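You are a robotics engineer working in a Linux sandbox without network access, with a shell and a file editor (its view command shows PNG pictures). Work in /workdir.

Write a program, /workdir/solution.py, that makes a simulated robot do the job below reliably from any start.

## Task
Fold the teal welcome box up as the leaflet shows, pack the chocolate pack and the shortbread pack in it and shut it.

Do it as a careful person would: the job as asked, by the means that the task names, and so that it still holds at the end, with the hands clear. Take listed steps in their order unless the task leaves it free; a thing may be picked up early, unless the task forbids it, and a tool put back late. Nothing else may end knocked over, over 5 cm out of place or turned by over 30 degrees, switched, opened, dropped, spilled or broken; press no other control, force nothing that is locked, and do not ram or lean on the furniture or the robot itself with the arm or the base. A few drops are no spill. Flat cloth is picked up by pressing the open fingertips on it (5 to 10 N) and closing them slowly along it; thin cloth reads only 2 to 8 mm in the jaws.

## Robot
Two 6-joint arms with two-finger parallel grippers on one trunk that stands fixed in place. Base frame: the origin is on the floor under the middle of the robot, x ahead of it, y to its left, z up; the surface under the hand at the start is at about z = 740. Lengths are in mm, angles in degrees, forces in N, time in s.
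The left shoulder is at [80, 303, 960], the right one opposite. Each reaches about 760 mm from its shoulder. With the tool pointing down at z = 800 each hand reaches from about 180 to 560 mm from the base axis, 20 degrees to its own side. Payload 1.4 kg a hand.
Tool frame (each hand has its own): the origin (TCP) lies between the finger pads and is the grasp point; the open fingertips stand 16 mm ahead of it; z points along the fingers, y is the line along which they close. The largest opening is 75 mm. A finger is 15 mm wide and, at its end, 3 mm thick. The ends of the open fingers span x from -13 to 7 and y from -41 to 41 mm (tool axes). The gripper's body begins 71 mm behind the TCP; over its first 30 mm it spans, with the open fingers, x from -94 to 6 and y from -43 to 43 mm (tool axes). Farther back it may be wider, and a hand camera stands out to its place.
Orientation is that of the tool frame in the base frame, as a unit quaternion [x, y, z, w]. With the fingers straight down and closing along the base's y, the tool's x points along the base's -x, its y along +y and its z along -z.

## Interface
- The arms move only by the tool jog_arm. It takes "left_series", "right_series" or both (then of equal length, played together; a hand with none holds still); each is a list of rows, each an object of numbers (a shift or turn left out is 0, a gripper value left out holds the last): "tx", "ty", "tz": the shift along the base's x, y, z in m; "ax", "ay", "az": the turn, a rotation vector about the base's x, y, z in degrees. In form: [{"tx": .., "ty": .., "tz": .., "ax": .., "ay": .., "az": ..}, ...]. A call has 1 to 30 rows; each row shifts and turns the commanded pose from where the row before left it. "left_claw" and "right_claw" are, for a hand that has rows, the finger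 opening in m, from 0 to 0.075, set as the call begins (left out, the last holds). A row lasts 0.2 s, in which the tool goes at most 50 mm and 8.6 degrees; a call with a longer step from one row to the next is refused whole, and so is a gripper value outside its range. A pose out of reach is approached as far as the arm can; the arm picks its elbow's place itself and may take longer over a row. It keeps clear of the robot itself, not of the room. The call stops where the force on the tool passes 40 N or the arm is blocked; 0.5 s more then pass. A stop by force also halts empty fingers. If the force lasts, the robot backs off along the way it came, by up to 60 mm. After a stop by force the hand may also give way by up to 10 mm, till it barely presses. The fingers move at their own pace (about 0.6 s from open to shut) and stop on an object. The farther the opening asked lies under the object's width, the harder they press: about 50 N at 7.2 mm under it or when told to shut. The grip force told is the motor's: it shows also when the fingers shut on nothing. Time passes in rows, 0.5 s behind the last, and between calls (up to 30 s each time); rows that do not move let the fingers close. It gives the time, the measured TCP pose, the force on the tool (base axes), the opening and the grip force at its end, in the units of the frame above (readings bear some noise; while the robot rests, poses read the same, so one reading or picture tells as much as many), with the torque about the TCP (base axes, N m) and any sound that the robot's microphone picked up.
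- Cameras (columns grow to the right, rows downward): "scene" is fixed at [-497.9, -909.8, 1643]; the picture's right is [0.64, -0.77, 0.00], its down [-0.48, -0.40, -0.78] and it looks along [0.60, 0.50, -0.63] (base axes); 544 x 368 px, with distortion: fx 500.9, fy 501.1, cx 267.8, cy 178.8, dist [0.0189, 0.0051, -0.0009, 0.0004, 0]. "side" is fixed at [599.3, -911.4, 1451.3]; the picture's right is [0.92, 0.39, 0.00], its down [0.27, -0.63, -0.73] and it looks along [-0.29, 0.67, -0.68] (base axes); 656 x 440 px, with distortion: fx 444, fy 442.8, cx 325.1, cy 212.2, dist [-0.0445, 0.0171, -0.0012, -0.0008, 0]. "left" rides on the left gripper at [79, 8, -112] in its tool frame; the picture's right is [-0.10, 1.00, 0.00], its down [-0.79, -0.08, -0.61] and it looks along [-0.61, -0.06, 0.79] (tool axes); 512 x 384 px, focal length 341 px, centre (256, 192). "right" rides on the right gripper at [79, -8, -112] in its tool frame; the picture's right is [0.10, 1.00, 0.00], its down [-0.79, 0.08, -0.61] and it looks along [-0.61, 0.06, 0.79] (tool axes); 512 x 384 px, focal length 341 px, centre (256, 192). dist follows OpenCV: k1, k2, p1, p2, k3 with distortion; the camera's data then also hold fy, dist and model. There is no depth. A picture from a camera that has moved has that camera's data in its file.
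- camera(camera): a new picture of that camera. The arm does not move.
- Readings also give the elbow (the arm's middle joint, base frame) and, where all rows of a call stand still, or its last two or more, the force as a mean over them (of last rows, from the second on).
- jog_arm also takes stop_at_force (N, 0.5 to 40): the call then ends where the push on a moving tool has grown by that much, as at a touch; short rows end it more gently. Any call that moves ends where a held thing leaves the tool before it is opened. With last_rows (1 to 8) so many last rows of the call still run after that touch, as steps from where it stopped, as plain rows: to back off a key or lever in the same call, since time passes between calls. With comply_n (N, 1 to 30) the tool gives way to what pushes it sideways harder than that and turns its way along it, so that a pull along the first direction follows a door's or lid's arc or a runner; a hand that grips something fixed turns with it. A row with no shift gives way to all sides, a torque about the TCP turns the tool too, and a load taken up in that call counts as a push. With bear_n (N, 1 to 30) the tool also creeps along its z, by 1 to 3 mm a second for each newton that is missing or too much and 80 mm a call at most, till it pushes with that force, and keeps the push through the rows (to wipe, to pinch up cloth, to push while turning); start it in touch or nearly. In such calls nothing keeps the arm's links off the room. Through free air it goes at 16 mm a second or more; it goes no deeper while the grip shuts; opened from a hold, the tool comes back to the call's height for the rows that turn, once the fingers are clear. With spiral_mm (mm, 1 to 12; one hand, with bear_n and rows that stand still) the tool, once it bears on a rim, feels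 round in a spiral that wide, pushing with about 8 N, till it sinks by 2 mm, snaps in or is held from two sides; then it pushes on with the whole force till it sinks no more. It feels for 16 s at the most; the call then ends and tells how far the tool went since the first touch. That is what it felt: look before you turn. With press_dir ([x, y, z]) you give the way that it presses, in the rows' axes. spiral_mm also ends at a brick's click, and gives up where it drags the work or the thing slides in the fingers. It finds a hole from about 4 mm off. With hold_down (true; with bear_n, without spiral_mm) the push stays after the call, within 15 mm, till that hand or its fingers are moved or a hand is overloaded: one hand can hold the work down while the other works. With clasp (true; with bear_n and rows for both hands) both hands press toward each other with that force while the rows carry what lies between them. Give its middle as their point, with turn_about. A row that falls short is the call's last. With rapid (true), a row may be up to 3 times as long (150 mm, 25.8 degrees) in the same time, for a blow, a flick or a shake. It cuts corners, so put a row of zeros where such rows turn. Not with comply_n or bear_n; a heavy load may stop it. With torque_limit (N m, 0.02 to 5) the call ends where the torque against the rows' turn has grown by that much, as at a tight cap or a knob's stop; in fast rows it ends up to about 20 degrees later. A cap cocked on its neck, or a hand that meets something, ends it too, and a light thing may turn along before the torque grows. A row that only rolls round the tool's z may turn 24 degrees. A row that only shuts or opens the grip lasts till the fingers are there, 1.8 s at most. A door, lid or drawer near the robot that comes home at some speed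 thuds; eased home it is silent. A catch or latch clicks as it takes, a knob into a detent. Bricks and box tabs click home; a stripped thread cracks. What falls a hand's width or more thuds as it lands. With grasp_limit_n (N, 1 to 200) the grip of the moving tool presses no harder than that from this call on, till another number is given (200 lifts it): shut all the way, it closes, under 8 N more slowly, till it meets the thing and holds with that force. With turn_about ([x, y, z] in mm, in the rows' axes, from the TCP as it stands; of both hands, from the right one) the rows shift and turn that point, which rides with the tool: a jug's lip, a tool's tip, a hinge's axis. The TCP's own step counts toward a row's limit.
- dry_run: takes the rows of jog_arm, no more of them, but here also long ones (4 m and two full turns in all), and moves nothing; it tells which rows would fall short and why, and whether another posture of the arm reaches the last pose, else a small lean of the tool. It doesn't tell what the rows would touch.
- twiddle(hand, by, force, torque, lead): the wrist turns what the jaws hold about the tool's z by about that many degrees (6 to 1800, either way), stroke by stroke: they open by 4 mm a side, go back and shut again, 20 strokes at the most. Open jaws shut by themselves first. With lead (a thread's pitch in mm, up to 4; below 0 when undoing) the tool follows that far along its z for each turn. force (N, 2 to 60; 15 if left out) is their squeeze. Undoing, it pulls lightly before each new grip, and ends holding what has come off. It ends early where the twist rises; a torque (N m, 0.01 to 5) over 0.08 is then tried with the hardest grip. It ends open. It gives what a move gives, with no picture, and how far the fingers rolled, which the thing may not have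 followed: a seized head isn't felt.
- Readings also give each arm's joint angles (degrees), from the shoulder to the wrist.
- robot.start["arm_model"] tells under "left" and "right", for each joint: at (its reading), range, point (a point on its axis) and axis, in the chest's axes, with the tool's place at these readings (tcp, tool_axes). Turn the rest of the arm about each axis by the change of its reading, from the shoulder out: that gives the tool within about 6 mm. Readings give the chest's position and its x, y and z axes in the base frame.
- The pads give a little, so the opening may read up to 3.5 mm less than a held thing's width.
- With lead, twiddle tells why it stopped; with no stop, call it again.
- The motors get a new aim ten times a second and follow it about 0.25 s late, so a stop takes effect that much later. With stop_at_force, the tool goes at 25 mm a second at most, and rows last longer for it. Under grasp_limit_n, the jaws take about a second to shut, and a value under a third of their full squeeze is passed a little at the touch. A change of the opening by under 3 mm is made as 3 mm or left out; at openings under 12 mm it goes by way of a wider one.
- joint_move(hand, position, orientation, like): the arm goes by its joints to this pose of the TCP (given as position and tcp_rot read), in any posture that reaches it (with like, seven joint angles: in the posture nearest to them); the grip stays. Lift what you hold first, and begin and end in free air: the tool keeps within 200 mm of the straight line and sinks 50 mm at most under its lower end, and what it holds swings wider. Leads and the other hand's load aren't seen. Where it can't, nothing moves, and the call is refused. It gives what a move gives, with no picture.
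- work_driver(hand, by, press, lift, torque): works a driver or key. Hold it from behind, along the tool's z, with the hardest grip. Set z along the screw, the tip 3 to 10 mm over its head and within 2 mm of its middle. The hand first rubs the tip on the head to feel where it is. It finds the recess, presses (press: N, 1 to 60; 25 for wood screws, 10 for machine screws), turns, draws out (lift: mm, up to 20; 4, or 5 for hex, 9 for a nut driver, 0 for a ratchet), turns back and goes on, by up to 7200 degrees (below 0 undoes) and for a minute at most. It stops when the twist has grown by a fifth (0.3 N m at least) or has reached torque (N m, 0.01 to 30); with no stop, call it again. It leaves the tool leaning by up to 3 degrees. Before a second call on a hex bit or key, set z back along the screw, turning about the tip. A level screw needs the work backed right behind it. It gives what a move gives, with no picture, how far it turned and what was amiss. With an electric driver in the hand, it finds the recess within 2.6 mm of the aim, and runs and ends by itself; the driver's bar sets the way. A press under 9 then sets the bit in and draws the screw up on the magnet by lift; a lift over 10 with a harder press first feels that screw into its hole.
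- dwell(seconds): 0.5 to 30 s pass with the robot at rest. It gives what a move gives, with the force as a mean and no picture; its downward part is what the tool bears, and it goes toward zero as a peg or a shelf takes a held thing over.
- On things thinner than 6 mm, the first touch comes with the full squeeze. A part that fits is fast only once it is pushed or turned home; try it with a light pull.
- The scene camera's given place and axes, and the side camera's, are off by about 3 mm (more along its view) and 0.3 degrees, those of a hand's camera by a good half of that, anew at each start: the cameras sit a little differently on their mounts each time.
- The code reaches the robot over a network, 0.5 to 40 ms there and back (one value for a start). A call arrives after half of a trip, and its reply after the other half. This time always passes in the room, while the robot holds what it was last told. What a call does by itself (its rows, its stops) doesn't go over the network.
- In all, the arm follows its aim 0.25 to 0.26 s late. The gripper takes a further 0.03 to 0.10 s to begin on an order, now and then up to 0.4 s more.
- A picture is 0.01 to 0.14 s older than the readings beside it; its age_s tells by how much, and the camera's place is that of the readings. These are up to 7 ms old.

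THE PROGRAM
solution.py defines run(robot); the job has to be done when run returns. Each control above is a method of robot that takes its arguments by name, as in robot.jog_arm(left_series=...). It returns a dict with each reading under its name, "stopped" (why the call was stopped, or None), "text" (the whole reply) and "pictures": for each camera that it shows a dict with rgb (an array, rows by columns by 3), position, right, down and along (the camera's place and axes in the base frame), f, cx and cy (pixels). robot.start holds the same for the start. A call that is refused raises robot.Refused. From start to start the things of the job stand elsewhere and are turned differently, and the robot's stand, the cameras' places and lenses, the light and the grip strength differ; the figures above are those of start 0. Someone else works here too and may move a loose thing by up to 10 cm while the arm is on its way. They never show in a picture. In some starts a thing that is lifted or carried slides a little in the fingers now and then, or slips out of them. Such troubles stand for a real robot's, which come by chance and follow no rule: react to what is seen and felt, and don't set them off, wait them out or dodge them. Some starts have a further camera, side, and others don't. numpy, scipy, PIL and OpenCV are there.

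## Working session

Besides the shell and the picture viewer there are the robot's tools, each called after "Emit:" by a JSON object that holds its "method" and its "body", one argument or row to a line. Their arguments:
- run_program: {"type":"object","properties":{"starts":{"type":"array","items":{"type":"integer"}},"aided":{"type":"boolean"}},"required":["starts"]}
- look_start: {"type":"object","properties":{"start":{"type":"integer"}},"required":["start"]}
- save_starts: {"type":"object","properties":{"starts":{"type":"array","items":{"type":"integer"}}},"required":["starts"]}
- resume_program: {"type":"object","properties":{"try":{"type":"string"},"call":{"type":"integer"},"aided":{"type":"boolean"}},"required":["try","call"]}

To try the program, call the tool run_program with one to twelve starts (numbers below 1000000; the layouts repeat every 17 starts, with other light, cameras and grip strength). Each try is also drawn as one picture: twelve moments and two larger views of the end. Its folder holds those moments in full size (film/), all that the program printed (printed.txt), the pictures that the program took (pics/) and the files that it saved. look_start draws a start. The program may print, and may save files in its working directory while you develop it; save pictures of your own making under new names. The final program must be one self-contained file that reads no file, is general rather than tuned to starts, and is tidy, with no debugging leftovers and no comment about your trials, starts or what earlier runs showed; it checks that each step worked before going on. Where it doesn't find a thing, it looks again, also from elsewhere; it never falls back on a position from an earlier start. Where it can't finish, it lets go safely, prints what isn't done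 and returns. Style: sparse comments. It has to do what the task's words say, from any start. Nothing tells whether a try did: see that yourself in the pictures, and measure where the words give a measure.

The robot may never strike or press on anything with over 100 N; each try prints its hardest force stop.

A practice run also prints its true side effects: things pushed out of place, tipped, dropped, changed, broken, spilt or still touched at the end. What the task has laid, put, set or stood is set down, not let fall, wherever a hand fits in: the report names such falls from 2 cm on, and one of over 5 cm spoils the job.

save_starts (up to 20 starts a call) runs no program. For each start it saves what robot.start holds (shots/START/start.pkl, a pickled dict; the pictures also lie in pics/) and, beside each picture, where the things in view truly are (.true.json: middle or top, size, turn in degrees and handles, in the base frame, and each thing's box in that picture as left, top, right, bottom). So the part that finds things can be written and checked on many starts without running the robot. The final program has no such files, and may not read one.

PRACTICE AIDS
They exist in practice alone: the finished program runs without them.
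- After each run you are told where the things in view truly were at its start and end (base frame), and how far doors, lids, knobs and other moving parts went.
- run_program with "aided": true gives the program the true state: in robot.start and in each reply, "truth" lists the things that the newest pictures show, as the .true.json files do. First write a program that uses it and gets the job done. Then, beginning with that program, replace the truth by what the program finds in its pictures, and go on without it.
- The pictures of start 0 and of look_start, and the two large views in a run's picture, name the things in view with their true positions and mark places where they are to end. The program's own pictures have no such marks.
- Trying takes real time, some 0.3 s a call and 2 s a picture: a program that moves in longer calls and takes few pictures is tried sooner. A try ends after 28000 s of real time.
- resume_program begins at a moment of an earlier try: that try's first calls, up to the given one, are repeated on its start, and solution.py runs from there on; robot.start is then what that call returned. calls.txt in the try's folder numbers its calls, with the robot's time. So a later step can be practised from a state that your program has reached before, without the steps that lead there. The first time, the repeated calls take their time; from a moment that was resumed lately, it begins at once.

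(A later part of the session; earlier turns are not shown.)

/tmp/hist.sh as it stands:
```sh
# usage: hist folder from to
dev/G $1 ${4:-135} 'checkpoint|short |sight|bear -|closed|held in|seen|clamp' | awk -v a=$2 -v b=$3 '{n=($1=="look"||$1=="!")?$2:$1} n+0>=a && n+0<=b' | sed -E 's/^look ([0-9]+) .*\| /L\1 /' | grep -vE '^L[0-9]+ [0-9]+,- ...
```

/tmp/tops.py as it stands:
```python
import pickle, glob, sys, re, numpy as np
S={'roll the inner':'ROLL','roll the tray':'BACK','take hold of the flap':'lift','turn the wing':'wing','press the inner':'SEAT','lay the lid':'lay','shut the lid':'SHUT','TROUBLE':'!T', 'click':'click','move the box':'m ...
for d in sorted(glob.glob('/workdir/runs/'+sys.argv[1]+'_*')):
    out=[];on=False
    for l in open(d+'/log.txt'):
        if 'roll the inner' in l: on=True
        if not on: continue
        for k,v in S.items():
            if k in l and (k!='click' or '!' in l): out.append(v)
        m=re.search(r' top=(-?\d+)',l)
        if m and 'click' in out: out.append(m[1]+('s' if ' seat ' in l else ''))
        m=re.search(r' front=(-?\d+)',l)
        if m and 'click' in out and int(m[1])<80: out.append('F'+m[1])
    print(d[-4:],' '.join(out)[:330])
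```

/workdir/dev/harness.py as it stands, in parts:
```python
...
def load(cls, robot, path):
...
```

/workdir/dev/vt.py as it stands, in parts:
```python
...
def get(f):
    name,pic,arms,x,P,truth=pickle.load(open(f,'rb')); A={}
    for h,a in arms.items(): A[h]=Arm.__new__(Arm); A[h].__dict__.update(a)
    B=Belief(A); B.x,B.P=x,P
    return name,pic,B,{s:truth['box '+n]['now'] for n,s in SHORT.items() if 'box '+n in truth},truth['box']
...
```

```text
truly, at the start (base frame, mm): teal welcome box middle [456.0, -232.0, 741.0], turned 168.0 degrees; chocolate pack middle [531.0, 44.0, 749.0], turned 75.0 degrees; teal welcome box inside top [455.0, -234.0, 743.0], turned 168.0 degrees; shortbread pack middle [354.0, 217.0, 750.0], turned -177.0 degrees; teal welcome box lid flap middle [392.0, -529.0, 741.0], turned to 0.0 degrees (shut 90.0, open 0.0); teal welcome box right lid wing middle [308.0, -416.0, 741.0], turned to 0.0 degrees (shut 90.0, open 0.0); teal welcome box lid middle [412.0, -435.0, 741.0], turned to 0.0 degrees (shut 90.0, open 0.0); teal welcome box left lid wing middle [515.0, -460.0, 741.0], turned to 0.0 degrees (shut 90.0, open 0.0); teal welcome box right back ear middle [320.0, -311.0, 741.0], turned to 0.0 degrees (shut 90.0, open 0.0); teal welcome box back wall middle [434.0, -336.0, 741.0], turned to -0.0 degrees (shut 90.0, open 0.0); teal welcome box left back ear middle [547.0, -360.0, 741.0], turned to 0.0 degrees (shut 90.0, open 0.0); teal welcome box right side middle [342.0, -208.0, 741.0], turned to 0.0 degrees (shut 90.0, open 0.0)
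truly, at the end (base frame, mm): teal welcome box middle [399.0, 4.0, 741.0], turned -171.0 degrees; chocolate pack middle [433.0, 4.0, 752.0], turned 99.0 degrees; teal welcome box inside top [399.0, 2.0, 743.0], turned -171.0 degrees; shortbread pack middle [363.0, -8.0, 753.0], turned 99.0 degrees; teal welcome box right back ear middle [348.0, -84.0, 766.0], turned to 89.9 degrees (shut 90.0, open 0.0); teal welcome box lid middle [400.0, -3.0, 787.0], turned to 94.5 degrees (shut 90.0, open 0.0); teal welcome box right lid wing middle [313.0, -15.0, 768.0], turned to 88.3 degrees (shut 90.0, open 0.0); teal welcome box right side middle [308.0, -11.0, 766.0], turned to 89.6 degrees (shut 90.0, open 0.0); teal welcome box back wall middle [412.0, -78.0, 766.0], turned to 87.9 degrees (shut 90.0, open 0.0); teal welcome box wall top middle [386.0, 81.0, 791.0], turned to 87.7 degrees (shut 90.0, open 0.0); teal welcome box left back ear middle [475.0, -64.0, 766.0], turned to 89.4 degrees (shut 90.0, open 0.0); teal welcome box lid flap middle [387.0, 73.0, 764.0], turned to 85.2 degrees (shut 90.0, open 0.0); teal welcome box inner wall middle [387.0, 77.0, 767.0], turned to 91.5 degrees (shut 90.0, open 0.0); teal welcome box front wall middle [386.0, 84.0, 766.0], turned to 89.4 degrees (shut 90.0, open 0.0); teal welcome box left lid wing middle [486.0, 13.0, 768.0], turned to 87.9 degrees (shut 90.0, open 0.0); teal welcome box left side middle [489.0, 18.0, 766.0], turned to 89.6 degrees (shut 90.0, open 0.0)
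truly, parts that move: teal welcome box lid flap turns from 90 (shut) to 0 (open) degrees: 0 at the start, -0.8 to 110.6 on the way, 85.2 at the end; teal welcome box right lid wing turns from 90 (shut) to 0 (open) degrees: 0 at the start, 0 to 150.8 on the way, 88.3 at the end; teal welcome box lid turns from 90 (shut) to 0 (open) degrees: 0 at the start, -12.5 to 94.5 on the way, 94.5 at the end; teal welcome box left lid wing turns from 90 (shut) to 0 (open) degrees: 0 at the start, 0 to 146.8 on the way, 87.9 at the end; teal welcome box right back ear turns from 90 (shut) to 0 (open) degrees: 0 at the start, -1.2 to 142.2 on the way, 89.9 at the end; teal welcome box back wall turns from 90 (shut) to 0 (open) degrees: -0 at the start, -1.2 to 88.9 on the way, 87.9 at the end; teal welcome box left back ear turns from 90 (shut) to 0 (open) degrees: 0 at the start, -6.8 to 142.1 on the way, 89.4 at the end; teal welcome box right side turns from 90 (shut) to 0 (open) degrees: 0 at the start, 0 to 127.6 on the way, 89.6 at the end

start 1725: the program ran to its end; ended at 2092 s after 1080 calls; force stops 1, the hardest at 40 N; side effects: none; picture: runs/092_start1725/film.png
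truly, at the start (base frame, mm): teal welcome box middle [451.0, -62.0, 741.0], turned -155.0 degrees; chocolate pack middle [506.0, 180.0, 749.0], turned 103.0 degrees; teal welcome box inside top [452.0, -63.0, 743.0], turned -155.0 degrees; shortbread pack middle [342.0, 206.0, 750.0], turned -107.0 degrees; teal welcome box right lid wing middle [443.0, -297.0, 741.0], turned to 0.0 degrees (shut 90.0, open 0.0); teal welcome box right back ear middle [390.0, -206.0, 741.0], turned to 0.0 degrees (shut 90.0, open 0.0); teal welcome box lid flap middle [579.0, -337.0, 741.0], turned to 0.0 degrees (shut 90.0, open 0.0); teal welcome box lid middle [538.0, -250.0, 741.0], turned to 0.0 degrees (shut 90.0, open 0.0); teal welcome box right side middle [346.0, -110.0, 741.0], turned to 0.0 degrees (shut 90.0, open 0.0)
truly, at the end (base frame, mm): teal welcome box middle [388.0, 4.0, 741.0], turned -171.0 degrees; chocolate pack middle [422.0, 7.0, 752.0], turned 98.0 degrees; teal welcome box inside top [388.0, 2.0, 743.0], turned -171.0 degrees; shortbread pack middle [353.0, -8.0, 753.0], turned 98.0 degrees; teal welcome box lid middle [389.0, -3.0, 787.0], turned to 94.9 degrees (shut 90.0, open 0.0); teal welcome box right back ear middle [336.0, -83.0, 766.0], turned to 89.5 degrees (shut 90.0, open 0.0); teal welcome box back wall middle [400.0, -78.0, 766.0], turned to 87.6 degrees (shut 90.0, open 0.0); teal welcome box right lid wing middle [303.0, -14.0, 768.0], turned to 91.4 degrees (shut 90.0, open 0.0); teal welcome box right side middle [297.0, -10.0, 766.0], turned to 89.7 degrees (shut 90.0, open 0.0); teal welcome box wall top middle [376.0, 82.0, 791.0], turned to 88.7 degrees (shut 90.0, open 0.0); teal welcome box left back ear middle [463.0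, -64.0, 766.0], turned to 89.4 degrees (shut 90.0, open 0.0); teal welcome box right front ear middle [314.0, 72.0, 766.0], turned to 89.6 degrees (shut 90.0, open 0.0); teal welcome box lid flap middle [377.0, 74.0, 764.0], turned to 84.2 degrees (shut 90.0, open 0.0); teal welcome box inner wall middle [377.0, 78.0, 767.0], turned to 90.9 degrees (shut 90.0, open 0.0); teal welcome box left lid wing middle [474.0, 12.0, 768.0], turned to 92.0 degrees (shut 90.0, open 0.0); teal welcome box front wall middle [376.0, 85.0, 766.0], turned to 89.4 degrees (shut 90.0, open 0.0)
truly, parts that move: teal welcome box right lid wing turns from 90 (shut) to 0 (open) degrees: 0 at the start, 0 to 155.3 on the way, 91.4 at the end; teal welcome box right back ear turns from 90 (shut) to 0 (open) degrees: 0 at the start, -1.2 to 141.4 on the way, 89.5 at the end; teal welcome box lid flap turns from 90 (shut) to 0 (open) degrees: 0 at the start, 0 to 111.6 on the way, 84.2 at the end; teal welcome box lid turns from 90 (shut) to 0 (open) degrees: 0 at the start, -8.8 to 94.9 on the way, 94.9 at the end; teal welcome box right side turns from 90 (shut) to 0 (open) degrees: 0 at the start, 0 to 126.1 on the way, 89.7 at the end; teal welcome box inner wall turns from 90 (shut) to 0 (open) degrees: 0 at the start, -0.7 to 124.2 on the way, 90.9 at the end; teal welcome box wall top turns from 90 (shut) to 0 (open) degrees: -0 at the start, -2 to 89.3 on the way, 88.7 at the end; teal welcome box back wall turns from 90 (shut) to 0 (open) degrees: -0 at the start, -1.9 to 90.5 on the way, 87.6 at the end

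start 1726: the program ran to its end; ended at 2028 s after 1007 calls; force stops 0; side effects: none; picture: runs/092_start1726/film.png
truly, at the start (base frame, mm): teal welcome box middle [341.0, -203.0, 741.0], turned -144.0 degrees; chocolate pack middle [433.0, 129.0, 749.0], turned 45.0 degrees; teal welcome box inside top [342.0, -205.0, 743.0], turned -144.0 degrees; shortbread pack middle [259.0, 103.0, 750.0], turned 103.0 degrees; teal welcome box back wall middle [403.0, -289.0, 741.0], turned to -0.0 degrees (shut 90.0, open 0.0); teal welcome box right back ear middle [309.0, -357.0, 741.0], turned to 0.0 degrees (shut 90.0, open 0.0); teal welcome box left back ear middle [497.0, -221.0, 741.0], turned to 0.0 degrees (shut 90.0, open 0.0); teal welcome box right side middle [247.0, -272.0, 741.0], turned to 0.0 degrees (shut 90.0, open 0.0); teal welcome box lid middle [463.0, -371.0, 741.0], turned to 0.0 degrees (shut 90.0, open 0.0); teal welcome box left side middle [435.0, -135.0, 741.0], turned to 0.0 degrees (shut 90.0, open 0.0); teal welcome box right lid wing middle [379.0, -436.0, 741.0], turned to 0.0 degrees (shut 90.0, open 0.0); teal welcome box front wall middle [278.0, -118.0, 741.0], turned to -0.0 degrees (shut 90.0, open 0.0); teal welcome box left lid wing middle [550.0, -311.0, 741.0], turned to 0.0 degrees (shut 90.0, open 0.0); teal welcome box wall top middle [262.0, -95.0, 741.0], turned to -0.0 degrees (shut 90.0, open 0.0); teal welcome box right front ear middle [184.0, -185.0, 741.0], turned to -0.0 degrees (shut 90.0, open 0.0); teal welcome box left front ear middle [371.0, -48.0, 741.0], turned to -0.0 degrees (shut 90.0, open 0.0)
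truly, at the end (base frame, mm): teal welcome box middle [396.0, 0.0, 741.0], turned -171.0 degrees; chocolate pack middle [433.0, 0.0, 752.0], turned -81.0 degrees; teal welcome box inside top [396.0, -2.0, 743.0], turned -171.0 degrees; shortbread pack middle [361.0, -7.0, 753.0], turned 99.0 degrees; teal welcome box lid middle [397.0, -7.0, 787.0], turned to 94.9 degrees (shut 90.0, open 0.0); teal welcome box right lid wing middle [310.0, -18.0, 768.0], turned to 87.9 degrees (shut 90.0, open 0.0); teal welcome box right side middle [305.0, -14.0, 766.0], turned to 89.7 degrees (shut 90.0, open 0.0); teal welcome box wall top middle [384.0, 77.0, 791.0], turned to 88.5 degrees (shut 90.0, open 0.0); teal welcome box right front ear middle [322.0, 68.0, 766.0], turned to 89.6 degrees (shut 90.0, open 0.0); teal welcome box right back ear middle [344.0, -88.0, 766.0], turned to 89.6 degrees (shut 90.0, open 0.0); teal welcome box inner wall middle [385.0, 74.0, 767.0], turned to 91.2 degrees (shut 90.0, open 0.0); teal welcome box lid flap middle [385.0, 69.0, 764.0], turned to 84.2 degrees (shut 90.0, open 0.0); teal welcome box front wall middle [383.0, 80.0, 766.0], turned to 89.4 degrees (shut 90.0, open 0.0); teal welcome box back wall middle [408.0, -82.0, 766.0], turned to 87.6 degrees (shut 90.0, open 0.0); teal welcome box left front ear middle [446.0, 86.0, 766.0], turned to 89.6 degrees (shut 90.0, open 0.0); teal welcome box left lid wing middle [482.0, 8.0, 768.0], turned to 92.5 degrees (shut 90.0, open 0.0)
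truly, parts that move: teal welcome box back wall turns from 90 (shut) to 0 (open) degrees: -0 at the start, -1.8 to 90.5 on the way, 87.6 at the end; teal welcome box right back ear turns from 90 (shut) to 0 (open) degrees: 0 at the start, -1.9 to 140.2 on the way, 89.6 at the end; teal welcome box left back ear turns from 90 (shut) to 0 (open) degrees: 0 at the start, -7.1 to 141.5 on the way, 89.6 at the end; teal welcome box right side turns from 90 (shut) to 0 (open) degrees: 0 at the start, 0 to 127 on the way, 89.7 at the end; teal welcome box lid turns from 90 (shut) to 0 (open) degrees: 0 at the start, -11.3 to 94.9 on the way, 94.9 at the end; teal welcome box left side turns from 90 (shut) to 0 (open) degrees: 0 at the start, -0.3 to 139.5 on the way, 89.7 at the end; teal welcome box right lid wing turns from 90 (shut) to 0 (open) degrees: 0 at the start, 0 to 145 on the way, 87.9 at the end; teal welcome box front wall turns from 90 (shut) to 0 (open) degrees: -0 at the start, -1.7 to 91.5 on the way, 89.4 at the end

start 1732: the program ran to its end; ended at 2659 s after 1345 calls; force stops 1, the hardest at 40 N; side effects: none; picture: runs/092_start1732/film.png
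truly, at the start (base frame, mm): teal welcome box middle [398.0, -181.0, 741.0], turned -164.0 degrees; chocolate pack middle [500.0, 55.0, 749.0], turned -134.0 degrees; teal welcome box inside top [399.0, -182.0, 743.0], turned -164.0 degrees; shortbread pack middle [298.0, 82.0, 750.0], turned -49.0 degrees; teal welcome box inner wall middle [355.0, -25.0, 741.0], turned to 0.0 degrees (shut 90.0, open 0.0); teal welcome box right lid wing middle [353.0, -412.0, 741.0], turned to 0.0 degrees (shut 90.0, open 0.0); teal welcome box wall top middle [363.0, -51.0, 741.0], turned to -0.0 degrees (shut 90.0, open 0.0); teal welcome box front wall middle [370.0, -78.0, 741.0], turned to -0.0 degrees (shut 90.0, open 0.0); teal welcome box right back ear middle [315.0, -314.0, 741.0], turned to 0.0 degrees (shut 90.0, open 0.0); teal welcome box right front ear middle [258.0, -108.0, 741.0], turned to -0.0 degrees (shut 90.0, open 0.0); teal welcome box left front ear middle [481.0, -46.0, 741.0], turned to -0.0 degrees (shut 90.0, open 0.0); teal welcome box lid flap middle [480.0, -473.0, 741.0], turned to 0.0 degrees (shut 90.0, open 0.0); teal welcome box lid middle [454.0, -380.0, 741.0], turned to 0.0 degrees (shut 90.0, open 0.0); teal welcome box back wall middle [427.0, -283.0, 741.0], turned to -0.0 degrees (shut 90.0, open 0.0); teal welcome box right side middle [287.0, -212.0, 741.0], turned to 0.0 degrees (shut 90.0, open 0.0); teal welcome box left side middle [510.0, -150.0, 741.0], turned to 0.0 degrees (shut 90.0, open 0.0)
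truly, at the end (base frame, mm): teal welcome box middle [397.0, 79.0, 741.0], turned -174.0 degrees; chocolate pack middle [434.0, 89.0, 752.0], turned -83.0 degrees; teal welcome box inside top [397.0, 77.0, 743.0], turned -174.0 degrees; shortbread pack middle [356.0, 78.0, 753.0], turned -85.0 degrees; teal welcome box wall top middle [389.0, 157.0, 791.0], turned to 87.2 degrees (shut 90.0, open 0.0); teal welcome box inner wall middle [390.0, 153.0, 767.0], turned to 91.9 degrees (shut 90.0, open 0.0); teal welcome box front wall middle [389.0, 160.0, 766.0], turned to 89.4 degrees (shut 90.0, open 0.0); teal welcome box left front ear middle [451.0, 163.0, 766.0], turned to 89.6 degrees (shut 90.0, open 0.0); teal welcome box left side middle [488.0, 88.0, 766.0], turned to 90.7 degrees (shut 90.0, open 0.0); teal welcome box right front ear middle [328.0, 151.0, 765.0], turned to 89.6 degrees (shut 90.0, open 0.0); teal welcome box left lid wing middle [492.0, 0.0, 854.0], turned to 93.6 degrees (shut 90.0, open 0.0); teal welcome box lid flap middle [405.0, 1.0, 930.0], turned to 80.9 degrees (shut 90.0, open 0.0); teal welcome box lid middle [408.0, -27.0, 853.0], turned to 49.6 degrees (shut 90.0, open 0.0); teal welcome box left back ear middle [469.0, 7.0, 766.0], turned to 87.4 degrees (shut 90.0, open 0.0); teal welcome box right side middle [307.0, 70.0, 766.0], turned to 91.4 degrees (shut 90.0, open 0.0); teal welcome box back wall middle [407.0, -19.0, 759.0], turned to 46.5 degrees (shut 90.0, open 0.0)
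truly, parts that move: teal welcome box inner wall turns from 90 (shut) to 0 (open) degrees: 0 at the start, -0.1 to 127.3 on the way, 91.9 at the end; teal welcome box right lid wing turns from 90 (shut) to 0 (open) degrees: 0 at the start, 0 to 143.7 on the way, 85.8 at the end; teal welcome box wall top turns from 90 (shut) to 0 (open) degrees: -0 at the start, -0.2 to 90.9 on the way, 87.2 at the end; teal welcome box front wall turns from 90 (shut) to 0 (open) degrees: -0 at the start, -1.7 to 95 on the way, 89.4 at the end; teal welcome box right back ear turns from 90 (shut) to 0 (open) degrees: 0 at the start, -1.1 to 141.7 on the way, 88.1 at the end; teal welcome box right front ear turns from 90 (shut) to 0 (open) degrees: -0 at the start, -0.5 to 141.7 on the way, 89.6 at the end; teal welcome box left front ear turns from 90 (shut) to 0 (open) degrees: -0 at the start, -0 to 131.5 on the way, 89.6 at the end; teal welcome box lid flap turns from 90 (shut) to 0 (open) degrees: 0 at the start, -5.4 to 136 on the way, 80.9 at the end

start 1718: the program ran to its end; ended at 3671 s after 1776 calls; force stops 1, the hardest at 40 N; side effects: none; picture: runs/092_start1718/film.png
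truly, at the start (base frame, mm): teal welcome box middle [432.0, -22.0, 741.0], turned -169.0 degrees; chocolate pack middle [491.0, 357.0, 749.0], turned 123.0 degrees; teal welcome box inside top [432.0, -24.0, 743.0], turned -169.0 degrees; shortbread pack middle [310.0, 301.0, 750.0], turned -127.0 degrees; teal welcome box right lid wing middle [369.0, -250.0, 741.0], turned to 0.0 degrees (shut 90.0, open 0.0); teal welcome box lid flap middle [492.0, -320.0, 741.0], turned to 0.0 degrees (shut 90.0, open 0.0); teal welcome box lid middle [473.0, -226.0, 741.0], turned to 0.0 degrees (shut 90.0, open 0.0); teal welcome box right back ear middle [339.0, -149.0, 741.0], turned to 0.0 degrees (shut 90.0, open 0.0); teal welcome box back wall middle [453.0, -127.0, 741.0], turned to -0.0 degrees (shut 90.0, open 0.0); teal welcome box left lid wing middle [577.0, -208.0, 741.0], turned to 0.0 degrees (shut 90.0, open 0.0); teal welcome box right side middle [318.0, -45.0, 741.0], turned to 0.0 degrees (shut 90.0, open 0.0); teal welcome box left back ear middle [566.0, -103.0, 741.0], turned to 0.0 degrees (shut 90.0, open 0.0)
truly, at the end (base frame, mm): teal welcome box middle [380.0, 1.0, 741.0], turned -159.0 degrees; chocolate pack middle [491.0, 357.0, 749.0], turned 123.0 degrees; teal welcome box inside top [381.0, -1.0, 743.0], turned -159.0 degrees; shortbread pack middle [310.0, 301.0, 750.0], turned -127.0 degrees; teal welcome box left back ear middle [470.0, -52.0, 766.0], turned to 82.2 degrees (shut 90.0, open 0.0); teal welcome box right back ear middle [350.0, -99.0, 766.0], turned to 82.1 degrees (shut 90.0, open 0.0); teal welcome box back wall middle [419.0, -98.0, 744.0], turned to 6.4 degrees (shut 90.0, open 0.0); teal welcome box left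 side middle [465.0, 34.0, 766.0], turned to 89.3 degrees (shut 90.0, open 0.0); teal welcome box left front ear middle [410.0, 97.0, 766.0], turned to 89.6 degrees (shut 90.0, open 0.0); teal welcome box right side middle [295.0, -33.0, 766.0], turned to 89.3 degrees (shut 90.0, open 0.0); teal welcome box wall top middle [351.0, 74.0, 791.0], turned to 88.7 degrees (shut 90.0, open 0.0); teal welcome box inner wall middle [353.0, 70.0, 767.0], turned to 90.5 degrees (shut 90.0, open 0.0); teal welcome box front wall middle [350.0, 77.0, 766.0], turned to 89.4 degrees (shut 90.0, open 0.0); teal welcome box right front ear middle [293.0, 51.0, 766.0], turned to 89.6 degrees (shut 90.0, open 0.0); teal welcome box lid middle [456.0, -192.0, 753.0], turned to -1.9 degrees (shut 90.0, open 0.0); teal welcome box left lid wing middle [542.0, -160.0, 771.0], turned to 73.9 degrees (shut 90.0, open 0.0)
truly, parts that move: teal welcome box right lid wing turns from 90 (shut) to 0 (open) degrees: 0 at the start, 0 to 107.8 on the way, 61.7 at the end; teal welcome box lid flap turns from 90 (shut) to 0 (open) degrees: 0 at the start, -0.1 to 106.8 on the way, 60.9 at the end; teal welcome box lid turns from 90 (shut) to 0 (open) degrees: 0 at the start, -9.2 to 5.2 on the way, -1.9 at the end; teal welcome box right back ear turns from 90 (shut) to 0 (open) degrees: 0 at the start, -0.5 to 141.3 on the way, 82.1 at the end; teal welcome box back wall turns from 90 (shut) to 0 (open) degrees: -0 at the start, -1.9 to 85.7 on the way, 6.4 at the end; teal welcome box left lid wing turns from 90 (shut) to 0 (open) degrees: 0 at the start, 0 to 129.1 on the way, 73.9 at the end; teal welcome box right side turns from 90 (shut) to 0 (open) degrees: 0 at the start, 0 to 126.7 on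 the way, 89.3 at the end; teal welcome box left back ear turns from 90 (shut) to 0 (open) degrees: 0 at the start, -5.5 to 141.7 on the way, 82.2 at the end
```

```bash
cd /workdir; for d in runs/092_*; do echo "== $d"; grep -E "TROUBLE|LOOP|END|^cpu|Error|withdraw" $d/log.txt | sed 's/ T [0-9].*//; s/  */ /g' | cut -c1-130; done; python3 /tmp/tops.py 092 | cut -c1-230
```

```text
== runs/092_start1700
266 TROUBLE stopped in row 1 (right hand): the force on the tool passed its limit at 40 N (the readings are from after the stop)
942 TROUBLE stopped in row 6 (left hand): the arm was blocked (hand on something outside)
cpu 204 calls 1008 time 2069.2
== runs/092_start1702
cpu 183 calls 925 time 1926.2
== runs/092_start1703
118 TROUBLE the shortbread pack is out of reach
150 TROUBLE the chocolate pack was missed
201 TROUBLE stopped in row 1 (right hand): the force on the tool passed its limit at 40 N (the readings are from after the stop)
310 TROUBLE stopped in row 1 (left hand): the arm was blocked
343 TROUBLE stopped in row 1 (left hand): the arm was blocked (hand on something outside)
375 TROUBLE stopped in row 1 (left hand): the arm was blocked (hand on something outside)
410 TROUBLE stopped in row 1 (left hand): the arm was blocked (hand on something outside)
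448 TROUBLE stopped in row 1 (left hand): the arm was blocked (hand on something outside)
573 TROUBLE stopped in row 2 (right hand): the force on the tool passed its limit at 40 N (the readings are from after the stop)
cpu 353 calls 1525 time 3052.3
== runs/092_start1704
727 TROUBLE stopped in row 1 (right hand): the force on the tool passed its limit at 40 N (the readings are from after the stop)
cpu 185 calls 985 time 1970.0
== runs/092_start1705
239 TROUBLE stopped in row 2 (right hand): the arm was blocked (hand on something outside)
240 withdraw stopped (right hand): the held thing left the tool
cpu 194 calls 1134 time 2171.1
== runs/092_start1718
218 TROUBLE stopped in row 1 (left hand): the arm was blocked (hand on something outside)
339 TROUBLE stopped in row 1 (left hand): the force on the tool passed its limit at 40 N (the readings are from after the stop)
782 TROUBLE stopped in row 1 (right hand): the arm was blocked (hand on something outside)
825 TROUBLE stopped in row 1 (right hand): the arm was blocked (hand on something outside)
869 TROUBLE stopped in row 1 (right hand): the arm was blocked (hand on something outside)
914 TROUBLE stopped in row 1 (right hand): the arm was blocked (hand on something outside)
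956 TROUBLE stopped in row 1 (right hand): the arm was blocked (hand on something outside)
1776 LOOP front
cpu 305 calls 1776 time 3671.0
== runs/092_start1723
911 TROUBLE the flap is not to be seen
cpu 187 calls 927 time 1909.6
== runs/092_start1725
188 TROUBLE stopped in row 1 (right hand): the arm was blocked (hand on something outside)
279 TROUBLE stopped in row 2 (right hand): the arm was blocked (hand on something outside)
391 TROUBLE stopped in row 2 (right hand): the force on the tool passed its limit at 40 N (the readings are from after the stop)
cpu 200 calls 1080 time 2092.2
== runs/092_start1726
996 TROUBLE the lid is not to be seen
cpu 191 calls 1007 time 2028.5
== runs/092_start1732
267 TROUBLE stopped in row 2 (right hand): the arm was blocked (hand on something outside)
362 TROUBLE stopped in row 2 (left hand): the force on the tool passed its limit at 40 N (the readings are from after the stop)
1076 TROUBLE stopped in row 6 (left hand): the held thing left the tool
1239 TROUBLE stopped in row 7 (right hand): the held thing left the tool
1277 TROUBLE the left hand has no free way to [434. 92. 824.]
1286 TROUBLE the left hand has no free way to [435. 92. 824.]
1295 TROUBLE the chocolate pack is out of reach
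1304 TROUBLE the left hand has no free way to [434. 92. 824.]
1311 TROUBLE the left hand has no free way to [434. 93. 824.]
1320 TROUBLE the left hand has no free way to [435. 90. 824.]
1329 TROUBLE the left hand has no free way to [433. 91. 824.]
1336 TROUBLE the left hand has no free way to [434. 93. 824.]
1345 TROUBLE the left hand has no free way to [435. 92. 824.]
END the left hand has no free way to [435. 92. 824.]
cpu 297 calls 1345 time 2658.6
1700 ROLL click 90 m BACK 87 85 lift 81 SEAT 83 86 89 m wing 87 84 m wing 81 lay 78 m m lift 76 SEAT 78 83 89 m SHUT !T SHUT
1702 ROLL click 89 91 m BACK 89 86 lift 83 SEAT 85 91 m wing 86 m wing 85 lay 82 m m lift 80 SEAT 82 87 89 m SHUT
1703 ROLL click 80 90 BACK 87 85 m lift 82 SEAT 83 86 90 m wing 88 85 m wing 82 lay 80 m m m m lift 77 SEAT 79 81 91 m SHUT
1704 ROLL click 89 91 m BACK 89 86 lift 83 SEAT 84 89 m wing 84 m wing 82 lay 79 m !T m lift 76 SEAT 79 84 89 m SHUT
1705 ROLL click 80 84 90 m BACK 89 86 84 lift 82 SEAT 83 89 m wing 87 85 m wing 82 lay 78 m lift 76 SEAT 78 82 89 m SHUT
1718 ROLL click 80 89 m BACK 83 81 lift 78 SEAT 83 89 m wing 87 84 m wing 82 lay 79 m !T m !T m !T m !T m !T m ROLL 81 87 90 88 ROLL 86 89 ROLL 87 89 ROLL 87 89 m ROLL 87 89 ROLL 88 89 87 ROLL 86 89 91 89 ROLL 87 90 88 ROLL 90 88 
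1723 ROLL click 81 89 m BACK 86 83 lift 80 SEAT 83 86 89 88 m wing 84 m wing 80 lay 77 m m lift 75 SEAT 77 83 89 m SHUT !T
1725 ROLL click 81 89 m BACK 87 83 80 lift 77 m SEAT 78 87 89 m wing 87 84 m wing 81 lay 78 m m lift 77 m SEAT 79 86 89 m m SHUT
1726 ROLL click 80 89 m BACK 85 83 lift 79 SEAT 81 85 89 m wing 87 84 m wing 80 lay 77 m m lift 74 SEAT 77 82 89 m SHUT !T
1732 ROLL click 79 90 m BACK 82 80 lift 77 SEAT 84 89 m wing 86 84 m wing 80 lay 77 m m lift 74 SEAT 76 79 89 !T m SHUT SHUT !T !T !T !T !T !T !T !T !T !T
```

```bash
cd /workdir; bash /tmp/hist.sh 092_start1718 755 800 170 | head -40; echo ...; bash /tmp/hist.sh 092_start1718 950 1060 200 | grep -vE "clamp|roll [0-9]| bear|over" | head -50
```

```text
758 shut tip [92.3 -6.6 23.8] w 1.9 59.5 389,30 y161 
759 stage 1 tip [81. 32.2 25.5] w 1.9 394,7 y174 
763 bend the wing- ('right', 1, -12, 222, 36, 34) None 1 394,8 y175 
 ! 782 jog_arm stopped in row 1 (right hand): the arm was blocked (hand on something outside)
782 TROUBLE stopped in row 1 (right hand): the arm was blocked (hand on something outside) 395,8 y175 z745 t3 lid=-0 wing-=124
789 review [119. 188. 200. 187. 89. 93. 80.] 396,14 y168 wing-=73
791 review [291. 393. 391. 404. 167. 167. 146.] 396,14 y168 
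793 review [420. 532. 536. 564. 251. 178. 165.] 396,14 y168 
797 move the box ('left', 1, 0, 0, {'place': array([400. , 10. , 3.1])}) None 1 396,14 y168 
...
 ! 956 jog_arm stopped in row 1 (right hand): the arm was blocked (hand on something outside)
956 TROUBLE stopped in row 1 (right hand): the arm was blocked (hand on something outside) 394,8 y174 z746 t3 wing-=125
963 review [ 85. 112. 196. 197. 90. 88. 87.] 395,12 y166 wing-=75
965 review [136. 220. 367. 332. 171. 184. 156.] 395,12 y166 
967 review [315. 433. 580. 544. 246. 257. 216.] 395,12 y166 
981 move the box ('left', 1, 0, 0, {'place': array([385. , 0. , 3.5])}) None 1 395,12 y166 
985 shut tip [90.6 -6.4 25.8] w 1.9 59.8 393,12 y166 
986 stage 1 tip [87.5 61.4 26.6] w 1.9 382,-1 y-161 
990 roll the inner wall in (28, 55) ('right', 60, 40, 270) 0.6 382,-1 y-160 
1003 waited tip [ 57.7 -77.6 15.7] w 9.9 2.6 383,1 y-160 
1005 down 7 tip [ 56.7 -77.7 14.5] w 8.6 40.0 [ 2.5 -1.3 9.6] 383,1 y-160 inner=102
1007 down 14 tip [ 58.5 -76.7 10.4] w 9.6 2.9 [ 3.3 -0.2 14.2] 383,1 y-160 
1009 down 20 tip [ 59. -76.6 9.5] w 9.6 2.1 [ 0.2 1.1 19.9] 383,1 y-160 
1011 down 25 tip [ 60.3 -76.7 8.2] w 9.6 2.9 [ 1.3 1.9 23.3] 383,1 y-160 top=81 inner=99
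1013 down 30 tip [ 61.2 -77.2 6.6] w 9.9 3.9 [ 0.7 1.9 26.7] 383,1 y-160 top=87 inner=93
1015 down 30 tip [ 61.2 -77.6 6.5] w 9.0 36.1 [ 0.9 1.2 27.7] 383,1 y-160 
1017 down 30 tip [ 61.3 -77.4 6.7] w 9.9 3.8 [-0.8 2.9 28.2] 383,1 y-160 top=90 inner=91
1019 down 30 tip [ 61.2 -77.6 6.7] w 9.0 42.9 [ 0. 2. 27.8] 383,1 y-160 
1021 down 30 tip [ 61.2 -77.3 6.8] w 9.9 3.5 [ 1.6 1.1 27.9] 383,1 y-160 
1023 down 15 tip [ 59.2 -77.6 9.7] w 13.8 0.1 [ 0.3 1.9 15.9] 383,1 y-160 
1025 down 30 tip [ 60.4 -76.2 6.6] w 9.9 3.3 [-2.7 3.6 28.3] 383,1 y-160 
1027 down 30 tip [ 61.2 -77.7 7. ] w 9.0 37.2 [ 0.7 2. 28.9] 383,1 y-160 
1029 down 30 tip [ 61.1 -77.6 7.1] w 9.9 3.4 [ 0.7 2.6 27.8] 384,1 y-160 
1031 down 30 tip [ 61.2 -77.7 7. ] w 9.0 37.2 [-0.2 1.8 27.6] 384,1 y-160 
1033 down 30 tip [ 61.2 -77.5 7.1] w 9.9 3.7 [ 0.9 2.8 28.3] 384,1 y-160 
1035 down 15 tip [ 58.9 -78.1 9.8] w 13.8 0.2 [-4.7 3.2 16.6] 384,1 y-160 
1037 down 30 tip [ 60.9 -76.9 6. ] w 9.9 1.5 [-1.7 4.3 28. ] 384,1 y-160 
1041 off tip [ 54.6 -77.5 131.7] w 35.8 384,1 y-160 top=88
1043 review [ 38. 113. 114. 146. 115. 16. 35.] 384,1 y-160 
1045 review [109. 201. 195. 263. 197. -18. 52.] 384,1 y-160 
1047 review [253. 384. 373. 451. 300. 33. 186.] 384,1 y-160 
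1049 roll the inner wall in (28, 55) ('right', 60, 40, 270) 0.54 384,1 y-160 
```

```bash
cd /workdir; cat /tmp/hist.sh; bash /tmp/hist.sh 092_start1732 1060 1290 190 | grep -vE "checkpoint" | head -120
```

```text
# usage: hist folder from to
dev/G $1 ${4:-135} 'checkpoint|short |sight|bear -|closed|held in|seen|clamp' | awk -v a=$2 -v b=$3 '{n=($1=="look"||$1=="!")?$2:$1} n+0>=a && n+0<=b' | sed -E 's/^look ([0-9]+) .*\| /L\1 /' | grep -vE '^L[0-9]+ [0-9]+,-?[0-9]+ y-?[0-9]+ *$'
1070 carry chocolate ('left', -1, -10, 0, 1) 0.48 397,10 y180 
1075 took tip [ -83.7 -326.5 4. ] w 49.8 20.9 397,10 y180 
 ! 1076 jog_arm stopped in row 6 (left hand): the held thing left the tool
1076 TROUBLE stopped in row 6 (left hand): the held thing left the tool 397,10 y180 
1083 review [ 65. 103. 168. 186. 90. 70. 35.] 397,10 y180 
1085 review [165. 163. 354. 368. 171. 157. 105.] 397,10 y180 
1087 review [234. 268. 442. 471. 167. 172. 112.] 397,10 y180 
1095 carry chocolate ('left', -1, 0, 0, 1) 0.29 397,10 y180 
1100 took tip [ -85.9 -322.7 2.8] w 49.8 21.3 397,10 y180 
1111 carried tip [-35.2 -0.4 5.1] w 49.8 21.6 -0.7 397,10 y180 
1121 carry shortbread ('left', -1, 0, 0, 1) 0.37 397,10 y180 
1126 took tip [ 58.7 -324. 4.3] w 51.2 19.5 397,10 y180 
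1135 carried tip [41.3 -2.1 7. ] w 51.2 19.2 -0.3 397,10 y180 
1139 move the box ('left', -1, 30, 0, {'place': array([400. , 10. , 3.3])}) None 0.83 397,10 y180 
1142 shut tip [-92.3 4. 30. ] w 2.1 52.2 398,10 y180 
1143 stage 1 tip [-88.6 -14.9 30.5] w 2.1 394,13 y-171 
1147 shut the lid (1, -30, 12) (-20, -30, 60, 270) 0.41 394,13 y-171 
1160 pinned tip [-14.8 -76.4 49.2] w 0.0 [-19.9 -75.2 46.5] 394,13 y-171 
1166 narrow tip [ 1.9 -51.4 122.2] w 63.8 394,13 y-171 bear-=88 back=90 lid=60
1167 hook tip [-14.9 -76.5 49. ] w 0.0 [152. 80.] [ 6.8 -70.1 102.8] [ -2.6 -68.3 106.9] 394,13 y-171 back=84 lid=68 flap=77
1168 hook tip [-14.8 -76.4 49.1] w 0.0 [152. 97.] [ 6.8 -62.6 97.9] [ -2. -61.2 105.7] 394,13 y-171 flap=89
1169 hook tip [-14.8 -76.4 49. ] w 0.0 [152. 114.] [ 6.8 -53.8 95.5] [ -0.4 -57.7 106.1] 394,13 y-171 flap=93
1170 hook tip [-14.8 -76.4 49. ] w 0.0 [152. 114.] [ 6.8 -53.8 95.5] [ 0.1 -57.1 105.4] 394,13 y-171 flap=95
1171 hook tip [-14.8 -76.3 49. ] w 0.0 [152. 114.] [ 6.8 -53.8 95.5] [ 0.9 -58.1 102.7] 394,13 y-171 
1172 hook tip [-14.8 -76.3 49. ] w 0.0 [152. 114.] [ 6.8 -53.8 95.5] [ 1.4 -57.5 102.1] 394,13 y-171 lid=69
1173 hook tip [-14.8 -76.4 49. ] w 0.0 [158. 112.] [ 6.8 -58.7 82.7] [ 2.1 -62.6 86.8] 394,13 y-171 lid=75
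1174 hook tip [-14.8 -76.3 49. ] w 0.0 [158. 112.] [ 6.8 -58.7 82.7] [ 1.8 -61.4 87.4] 394,13 y-171 
1175 hook tip [-14.8 -76.3 49. ] w 0.0 [163. 110.] [ 6.8 -62. 71.6] [ 1.9 -63.4 79.6] 394,13 y-171 lid=76 flap=99
1176 hook tip [-14.9 -76.3 48.9] w 0.0 [169. 108.] [ 6.8 -64.5 57.6] [ 1.9 -64. 71.7] 394,13 y-171 back=86 flap=101
1177 hook tip [-14.9 -76.3 48.9] w 0.0 [169. 108.] [ 6.8 -64.5 57.6] [ 1.8 -63.8 71.7] 394,13 y-171 
1178 hook tip [-14.9 -76.3 48.9] w 0.0 [169. 108.] [ 6.8 -64.5 57.6] [ 1.7 -63.7 71.7] 394,13 y-171 
1179 hook tip [-14.9 -76.3 48.9] w 0.0 [169. 108.] [ 6.8 -64.5 57.6] [ 1.7 -63.7 71.8] 394,13 y-171 
1180 unhooked tip [ 2.6 -33. 85.2] w 63.8 394,13 y-171 
1183 home 3 tip [ -1.3 -43.8 66.6] w 63.8 [-6.6 -9.4 5.6] 401,18 y-172 back=90 lid=86 flap=38 wing+=88
1184 home 5 tip [ -1.2 -43.6 66. ] w 63.8 [-6.9 -8.1 7.2] 401,18 y-172 
1185 home 8 tip [ -1.4 -43. 64.5] w 63.6 [-7.1 -7.3 10.2] 401,18 y-172 flap=30
1187 free tip [ -2.3 -40.1 213.5] w 63.8 401,18 y-172 bear-=86 lid=52 flap=43 wing+=86
1191 review [ 81. 83. -46. -78. -41. -17. 19. 20.] 401,18 y-172 bear+=86 back=51
1193 review [325. 261. 127. 1. -38. 39. 126. 129.] 401,18 y-172 
1195 review [551. 482. 269. 75. -57. 69. 198. 181.] 401,18 y-172 
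1203 shut the lid (1, -30, 12) (-20, -15, 60, 270) 0.41 401,18 y-172 
1214 pinned tip [-25.3 -72.5 47.6] w 0.0 [-19.9 -75.5 45. ] 401,18 y-172 
1219 narrow tip [ 1.8 -21.3 147.3] w 66.6 402,22 y-172 bear-=117 lid=57 flap=47 wing-=94
 ! 1220 jog_arm stopped in row 3 (right hand): the held thing left the tool
1220 hook tip [-25.9 -74.1 51.4] w 0.0 [152. 66.] [ 6.8 -74.7 108. ] [ -1.5 -51.8 136.2] 402,22 y-172 flap=66 wing+=88 wing-=97
1222 hook tip [-25.9 -74. 51.6] w 0.0 [152. 90.] [ 6.8 -65.7 99.5] [ -0.8 -50.6 120.2] 402,22 y-172 side+=92 bear+=111 bear-=101 flap=80 wing+=92
1223 hook tip [-25.9 -73.9 51.6] w 0.0 [152. 114.] [ 6.8 -53.8 95.5] [ -2.1 -38.4 115.7] 403,22 y-172 back=74 flap=99
 ! 1224 jog_arm stopped in row 2 (right hand): the held thing left the tool
1224 hook tip [-26.1 -74. 51.8] w 0.0 [158. 112.] [ 6.8 -58.7 82.7] [ -8.8 -28.9 100. ] 403,22 y-172 flap=113
1226 hook tip [-26.1 -74. 51.9] w 0.0 [163. 110.] [ 6.8 -62. 71.6] [ -6.8 -30.8 90.7] 403,22 y-172 back=76 lid=59
1227 hook tip [-26.1 -74. 51.9] w 0.0 [169. 108.] [ 6.8 -64.5 57.6] [ -4.5 -32.5 84.4] 403,22 y-172 flap=111 wing-=95
1228 hook tip [-26. -74. 51.9] w 0.0 [169. 108.] [ 6.8 -64.5 57.6] [ -4.7 -34.3 82.8] 403,22 y-172 back=79
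1229 hook tip [-26. -74. 51.9] w 0.0 [169. 108.] [ 6.8 -64.5 57.6] [ -3.9 -35.1 81.9] 402,23 y-171 
1230 hook tip [-26. -74. 51.9] w 0.0 [169. 108.] [ 6.8 -64.5 57.6] [ -3.4 -35.4 81.4] 402,22 y-171 
1231 unhooked tip [-3.9 4.6 92.1] w 65.5 402,23 y-172 flap=136 wing+=90
1235 home 3 tip [-6.8 -0. 91.9] w 65.7 [-8.4 -9.7 20.6] 406,26 y-172 bear+=89 bear-=89
1236 home 5 tip [-6.9 -0.1 91.6] w 65.7 [-5.9 -8.2 22.4] 406,27 y-172 
1237 home 8 tip [-7.1 -0.3 90.6] w 65.9 [-6.5 -7. 25.3] 407,27 y-172 
 ! 1239 jog_arm stopped in row 7 (right hand): the held thing left the tool
1239 TROUBLE stopped in row 7 (right hand): the held thing left the tool 397,79 y-174 lid=52 flap=81 wing+=86
1248 review [ -4. -22. 196. 116. -2. -49. 10.] 397,79 y-174 bear-=87 back=46 lid=50
1250 review [-32. 124. 336. 229. 133. -85. -55.] 397,79 y-174 
1264 review [178. 148. 91. -38. 40. 44. 41. 59.] 397,79 y-174 
1266 review [315. 218. 152. -44. 33. 38. 56. 92.] 397,79 y-174 
1276 carry chocolate ('left', -1, -20, 0, 0) 0.26 397,79 y-174 
1277 TROUBLE the left hand has no free way to [434. 92. 824.] 397,79 y-174 
1286 carry chocolate ('left', -1, -20, 0, 0) 0.13 397,79 y-174 
1286 TROUBLE the left hand has no free way to [435. 92. 824.] 397,79 y-174 
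```

```bash
cd /workdir; cat > /tmp/ang.py <<'E'
import pickle, sys, numpy as np
tr = {t[0]:t for t in pickle.load(open('/workdir/runs/'+sys.argv[1]+'/trace.pkl','rb'))}
S = {'right side': 's+', 'left side': 's-', 'right back ear': 'be+', 'left back ear': 'be-', 'front wall': 'f', 'wall top': 't', 'back wall': 'b', 'lid': 'l', 'lid flap': 'fl', 'right lid wing': 'w+', 'left lid wing': 'w-'}
h = sys.argv[4]
for n in range(int(sys.argv[2]), int(sys.argv[3])+1):
    r = tr[n][3]; T = {t['name'].replace('teal welcome box ',''): t for t in r.get('truth') or []}
    cmd = tr[n][4][h][0][0]
    print(n, tr[n][1][:4], ' '.join(f"{v}={T[k]['now']:.0f}" for k, v in S.items() if k in T), 'F', np.round(r.get(h+'_wrist_force', 0)), 'w', r.get(h+'_width'), 'g', r.get(h+'_grip_force'), 'lead', np.round(cmd - r.get(h+'_position', cmd)), (r.get('stopped') or '')[:50])
E
python3 /tmp/ang.py 092_start1732 1165 1184 right; echo; python3 /tmp/ang.py 092_start1718 772 782 right
```

```text
1165 jog_ s+=89 s-=89 f=89 t=87 b=90 l=60 fl=61 w+=87 w-=96 F [-6. -8.  1.] w 63.8 g 0.4 lead [ 4.  5. -5.] 
1166 dwel s+=89 s-=89 f=89 t=87 b=90 l=60 fl=61 w+=87 w-=96 F [-6. -7.  0.] w 63.8 g 0.4 lead [ 3.  5. -5.] 
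1167 jog_ s+=89 s-=89 f=89 t=87 b=84 l=68 fl=77 w+=87 w-=96 F [-5. -7.  1.] w 64.0 g 0.6 lead [ -6. -15. -14.] 
1168 jog_ s+=89 s-=89 f=89 t=87 b=84 l=67 fl=89 w+=87 w-=96 F [ 5.  9. -1.] w 64.0 g 0.5 lead [ -9. -20.  -4.] 
1169 jog_ s+=89 s-=89 f=89 t=87 b=84 l=67 fl=93 w+=87 w-=96 F [ 4. 11.  3.] w 64.0 g 1.0 lead [-15. -32. -14.] 
1170 jog_ s+=89 s-=89 f=89 t=87 b=84 l=67 fl=95 w+=87 w-=96 F [6. 9. 4.] w 64.0 g 0.8 lead [-21. -31. -20.] 
1171 jog_ s+=89 s-=89 f=89 t=87 b=84 l=69 fl=94 w+=87 w-=96 F [6. 7. 4.] w 64.0 g 0.5 lead [-22. -36. -23.] 
1172 jog_ s+=89 s-=89 f=89 t=87 b=84 l=69 fl=94 w+=87 w-=96 F [ 8. 10.  5.] w 64.0 g 1.1 lead [-25. -40. -24.] 
1173 jog_ s+=89 s-=89 f=89 t=87 b=85 l=75 fl=95 w+=87 w-=96 F [-2. -4.  7.] w 64.0 g 1.1 lead [-27. -44. -35.] 
1174 jog_ s+=89 s-=89 f=89 t=87 b=85 l=75 fl=95 w+=87 w-=96 F [ 6. 13.  3.] w 64.0 g 1.3 lead [-23. -46. -21.] 
1175 jog_ s+=89 s-=89 f=89 t=87 b=86 l=76 fl=99 w+=87 w-=95 F [-4. -3.  9.] w 63.8 g 0.4 lead [-27. -46. -38.] 
1176 jog_ s+=89 s-=89 f=89 t=87 b=86 l=77 fl=101 w+=87 w-=95 F [-4. -3. 11.] w 64.0 g 0.8 lead [-27. -45. -44.] 
1177 jog_ s+=89 s-=89 f=89 t=87 b=86 l=77 fl=101 w+=87 w-=95 F [-2.  0. 10.] w 63.8 g 0.0 lead [-28. -46. -42.] 
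1178 jog_ s+=89 s-=89 f=89 t=87 b=86 l=77 fl=101 w+=87 w-=95 F [-0.  4. 10.] w 63.8 g 0.1 lead [-28. -47. -41.] 
1179 jog_ s+=89 s-=89 f=89 t=87 b=86 l=77 fl=102 w+=87 w-=95 F [ 2.  6. 11.] w 63.8 g 0.6 lead [-28. -48. -41.] 
1180 jog_ s+=89 s-=89 f=89 t=87 b=86 l=77 fl=102 w+=87 w-=95 F [-2.  2. 16.] w 63.8 g 0.1 lead [-10.  -5. -33.] 
1181 jog_ s+=89 s-=89 f=89 t=87 b=86 l=77 fl=102 w+=87 w-=95 F [-2.  1. 16.] w 63.8 g 0.0 lead [-10.  -5. -33.] 
1182 jog_ s+=89 s-=89 f=89 t=87 b=87 l=85 fl=57 w+=88 w-=95 F [0. 1. 5.] w 63.8 g 0.0 lead [-14.  -9. -21.] 
1183 jog_ s+=89 s-=89 f=89 t=87 b=90 l=86 fl=38 w+=88 w-=95 F [-7. -9.  6.] w 63.8 g 0.0 lead [ -3.  -3. -17.] 
1184 jog_ s+=89 s-=89 f=89 t=87 b=90 l=86 fl=37 w+=88 w-=95 F [-7. -8.  7.] w 63.8 g 0.1 lead [ -9.  -9. -25.] 

772 jog_ s+=89 s-=89 be+=84 be-=84 t=79 b=3 l=0 fl=62 w+=63 w-=80 F [ 1. -1. 23.] w 43.8 g 0.0 lead [-46.  -6. -45.] 
773 jog_ s+=89 s-=89 be+=84 be-=84 t=79 b=3 l=0 fl=62 w+=63 w-=88 F [ 1.  0. 23.] w 37.8 g 0.0 lead [-44.  -7. -45.] 
774 jog_ s+=89 s-=89 be+=84 be-=84 t=79 b=3 l=0 fl=62 w+=63 w-=98 F [-0. -0. 22.] w 37.4 g 0.0 lead [-71. -11. -46.] 
775 jog_ s+=89 s-=89 be+=84 be-=84 t=79 b=3 l=0 fl=62 w+=63 w-=102 F [ 0. -2. 24.] w 34.2 g 0.1 lead [-70. -11. -46.] 
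776 jog_ s+=89 s-=89 be+=84 be-=84 t=79 b=3 l=0 fl=62 w+=63 w-=110 F [-2. -1. 21.] w 33.9 g 0.0 lead [-87. -16. -52.] 
777 jog_ s+=89 s-=89 be+=84 be-=84 t=79 b=3 l=0 fl=62 w+=63 w-=114 F [-1. -2. 20.] w 30.4 g 0.0 lead [-86. -16. -50.] 
778 jog_ s+=89 s-=89 be+=84 be-=84 t=79 b=3 l=0 fl=62 w+=63 w-=116 F [ 1. -0. 18.] w 30.4 g 0.1 lead [-88. -16. -52.] 
779 jog_ s+=89 s-=89 be+=84 be-=84 t=79 b=3 l=0 fl=62 w+=63 w-=122 F [ 2. -1. 16.] w 25.3 g 0.0 lead [-88. -17. -51.] 
780 jog_ s+=89 s-=89 be+=84 be-=84 t=79 b=3 l=0 fl=62 w+=63 w-=122 F [ 2. -2. 17.] w 25.3 g 0.1 lead [-91. -16. -52.] 
781 jog_ s+=89 s-=89 be+=84 be-=84 t=79 b=3 l=0 fl=62 w+=63 w-=126 F [ 5. -1. 14.] w 21.1 g 0.1 lead [-90. -16. -50.] 
782 jog_ s+=89 s-=89 be+=84 be-=84 t=79 b=3 l=-0 fl=62 w+=63 w-=124 F [ 1. -0. -1.] w 21.8 g 1.6 lead [-100.  -18.  -54.] stopped in row 1 (right hand): the arm was blocked
```

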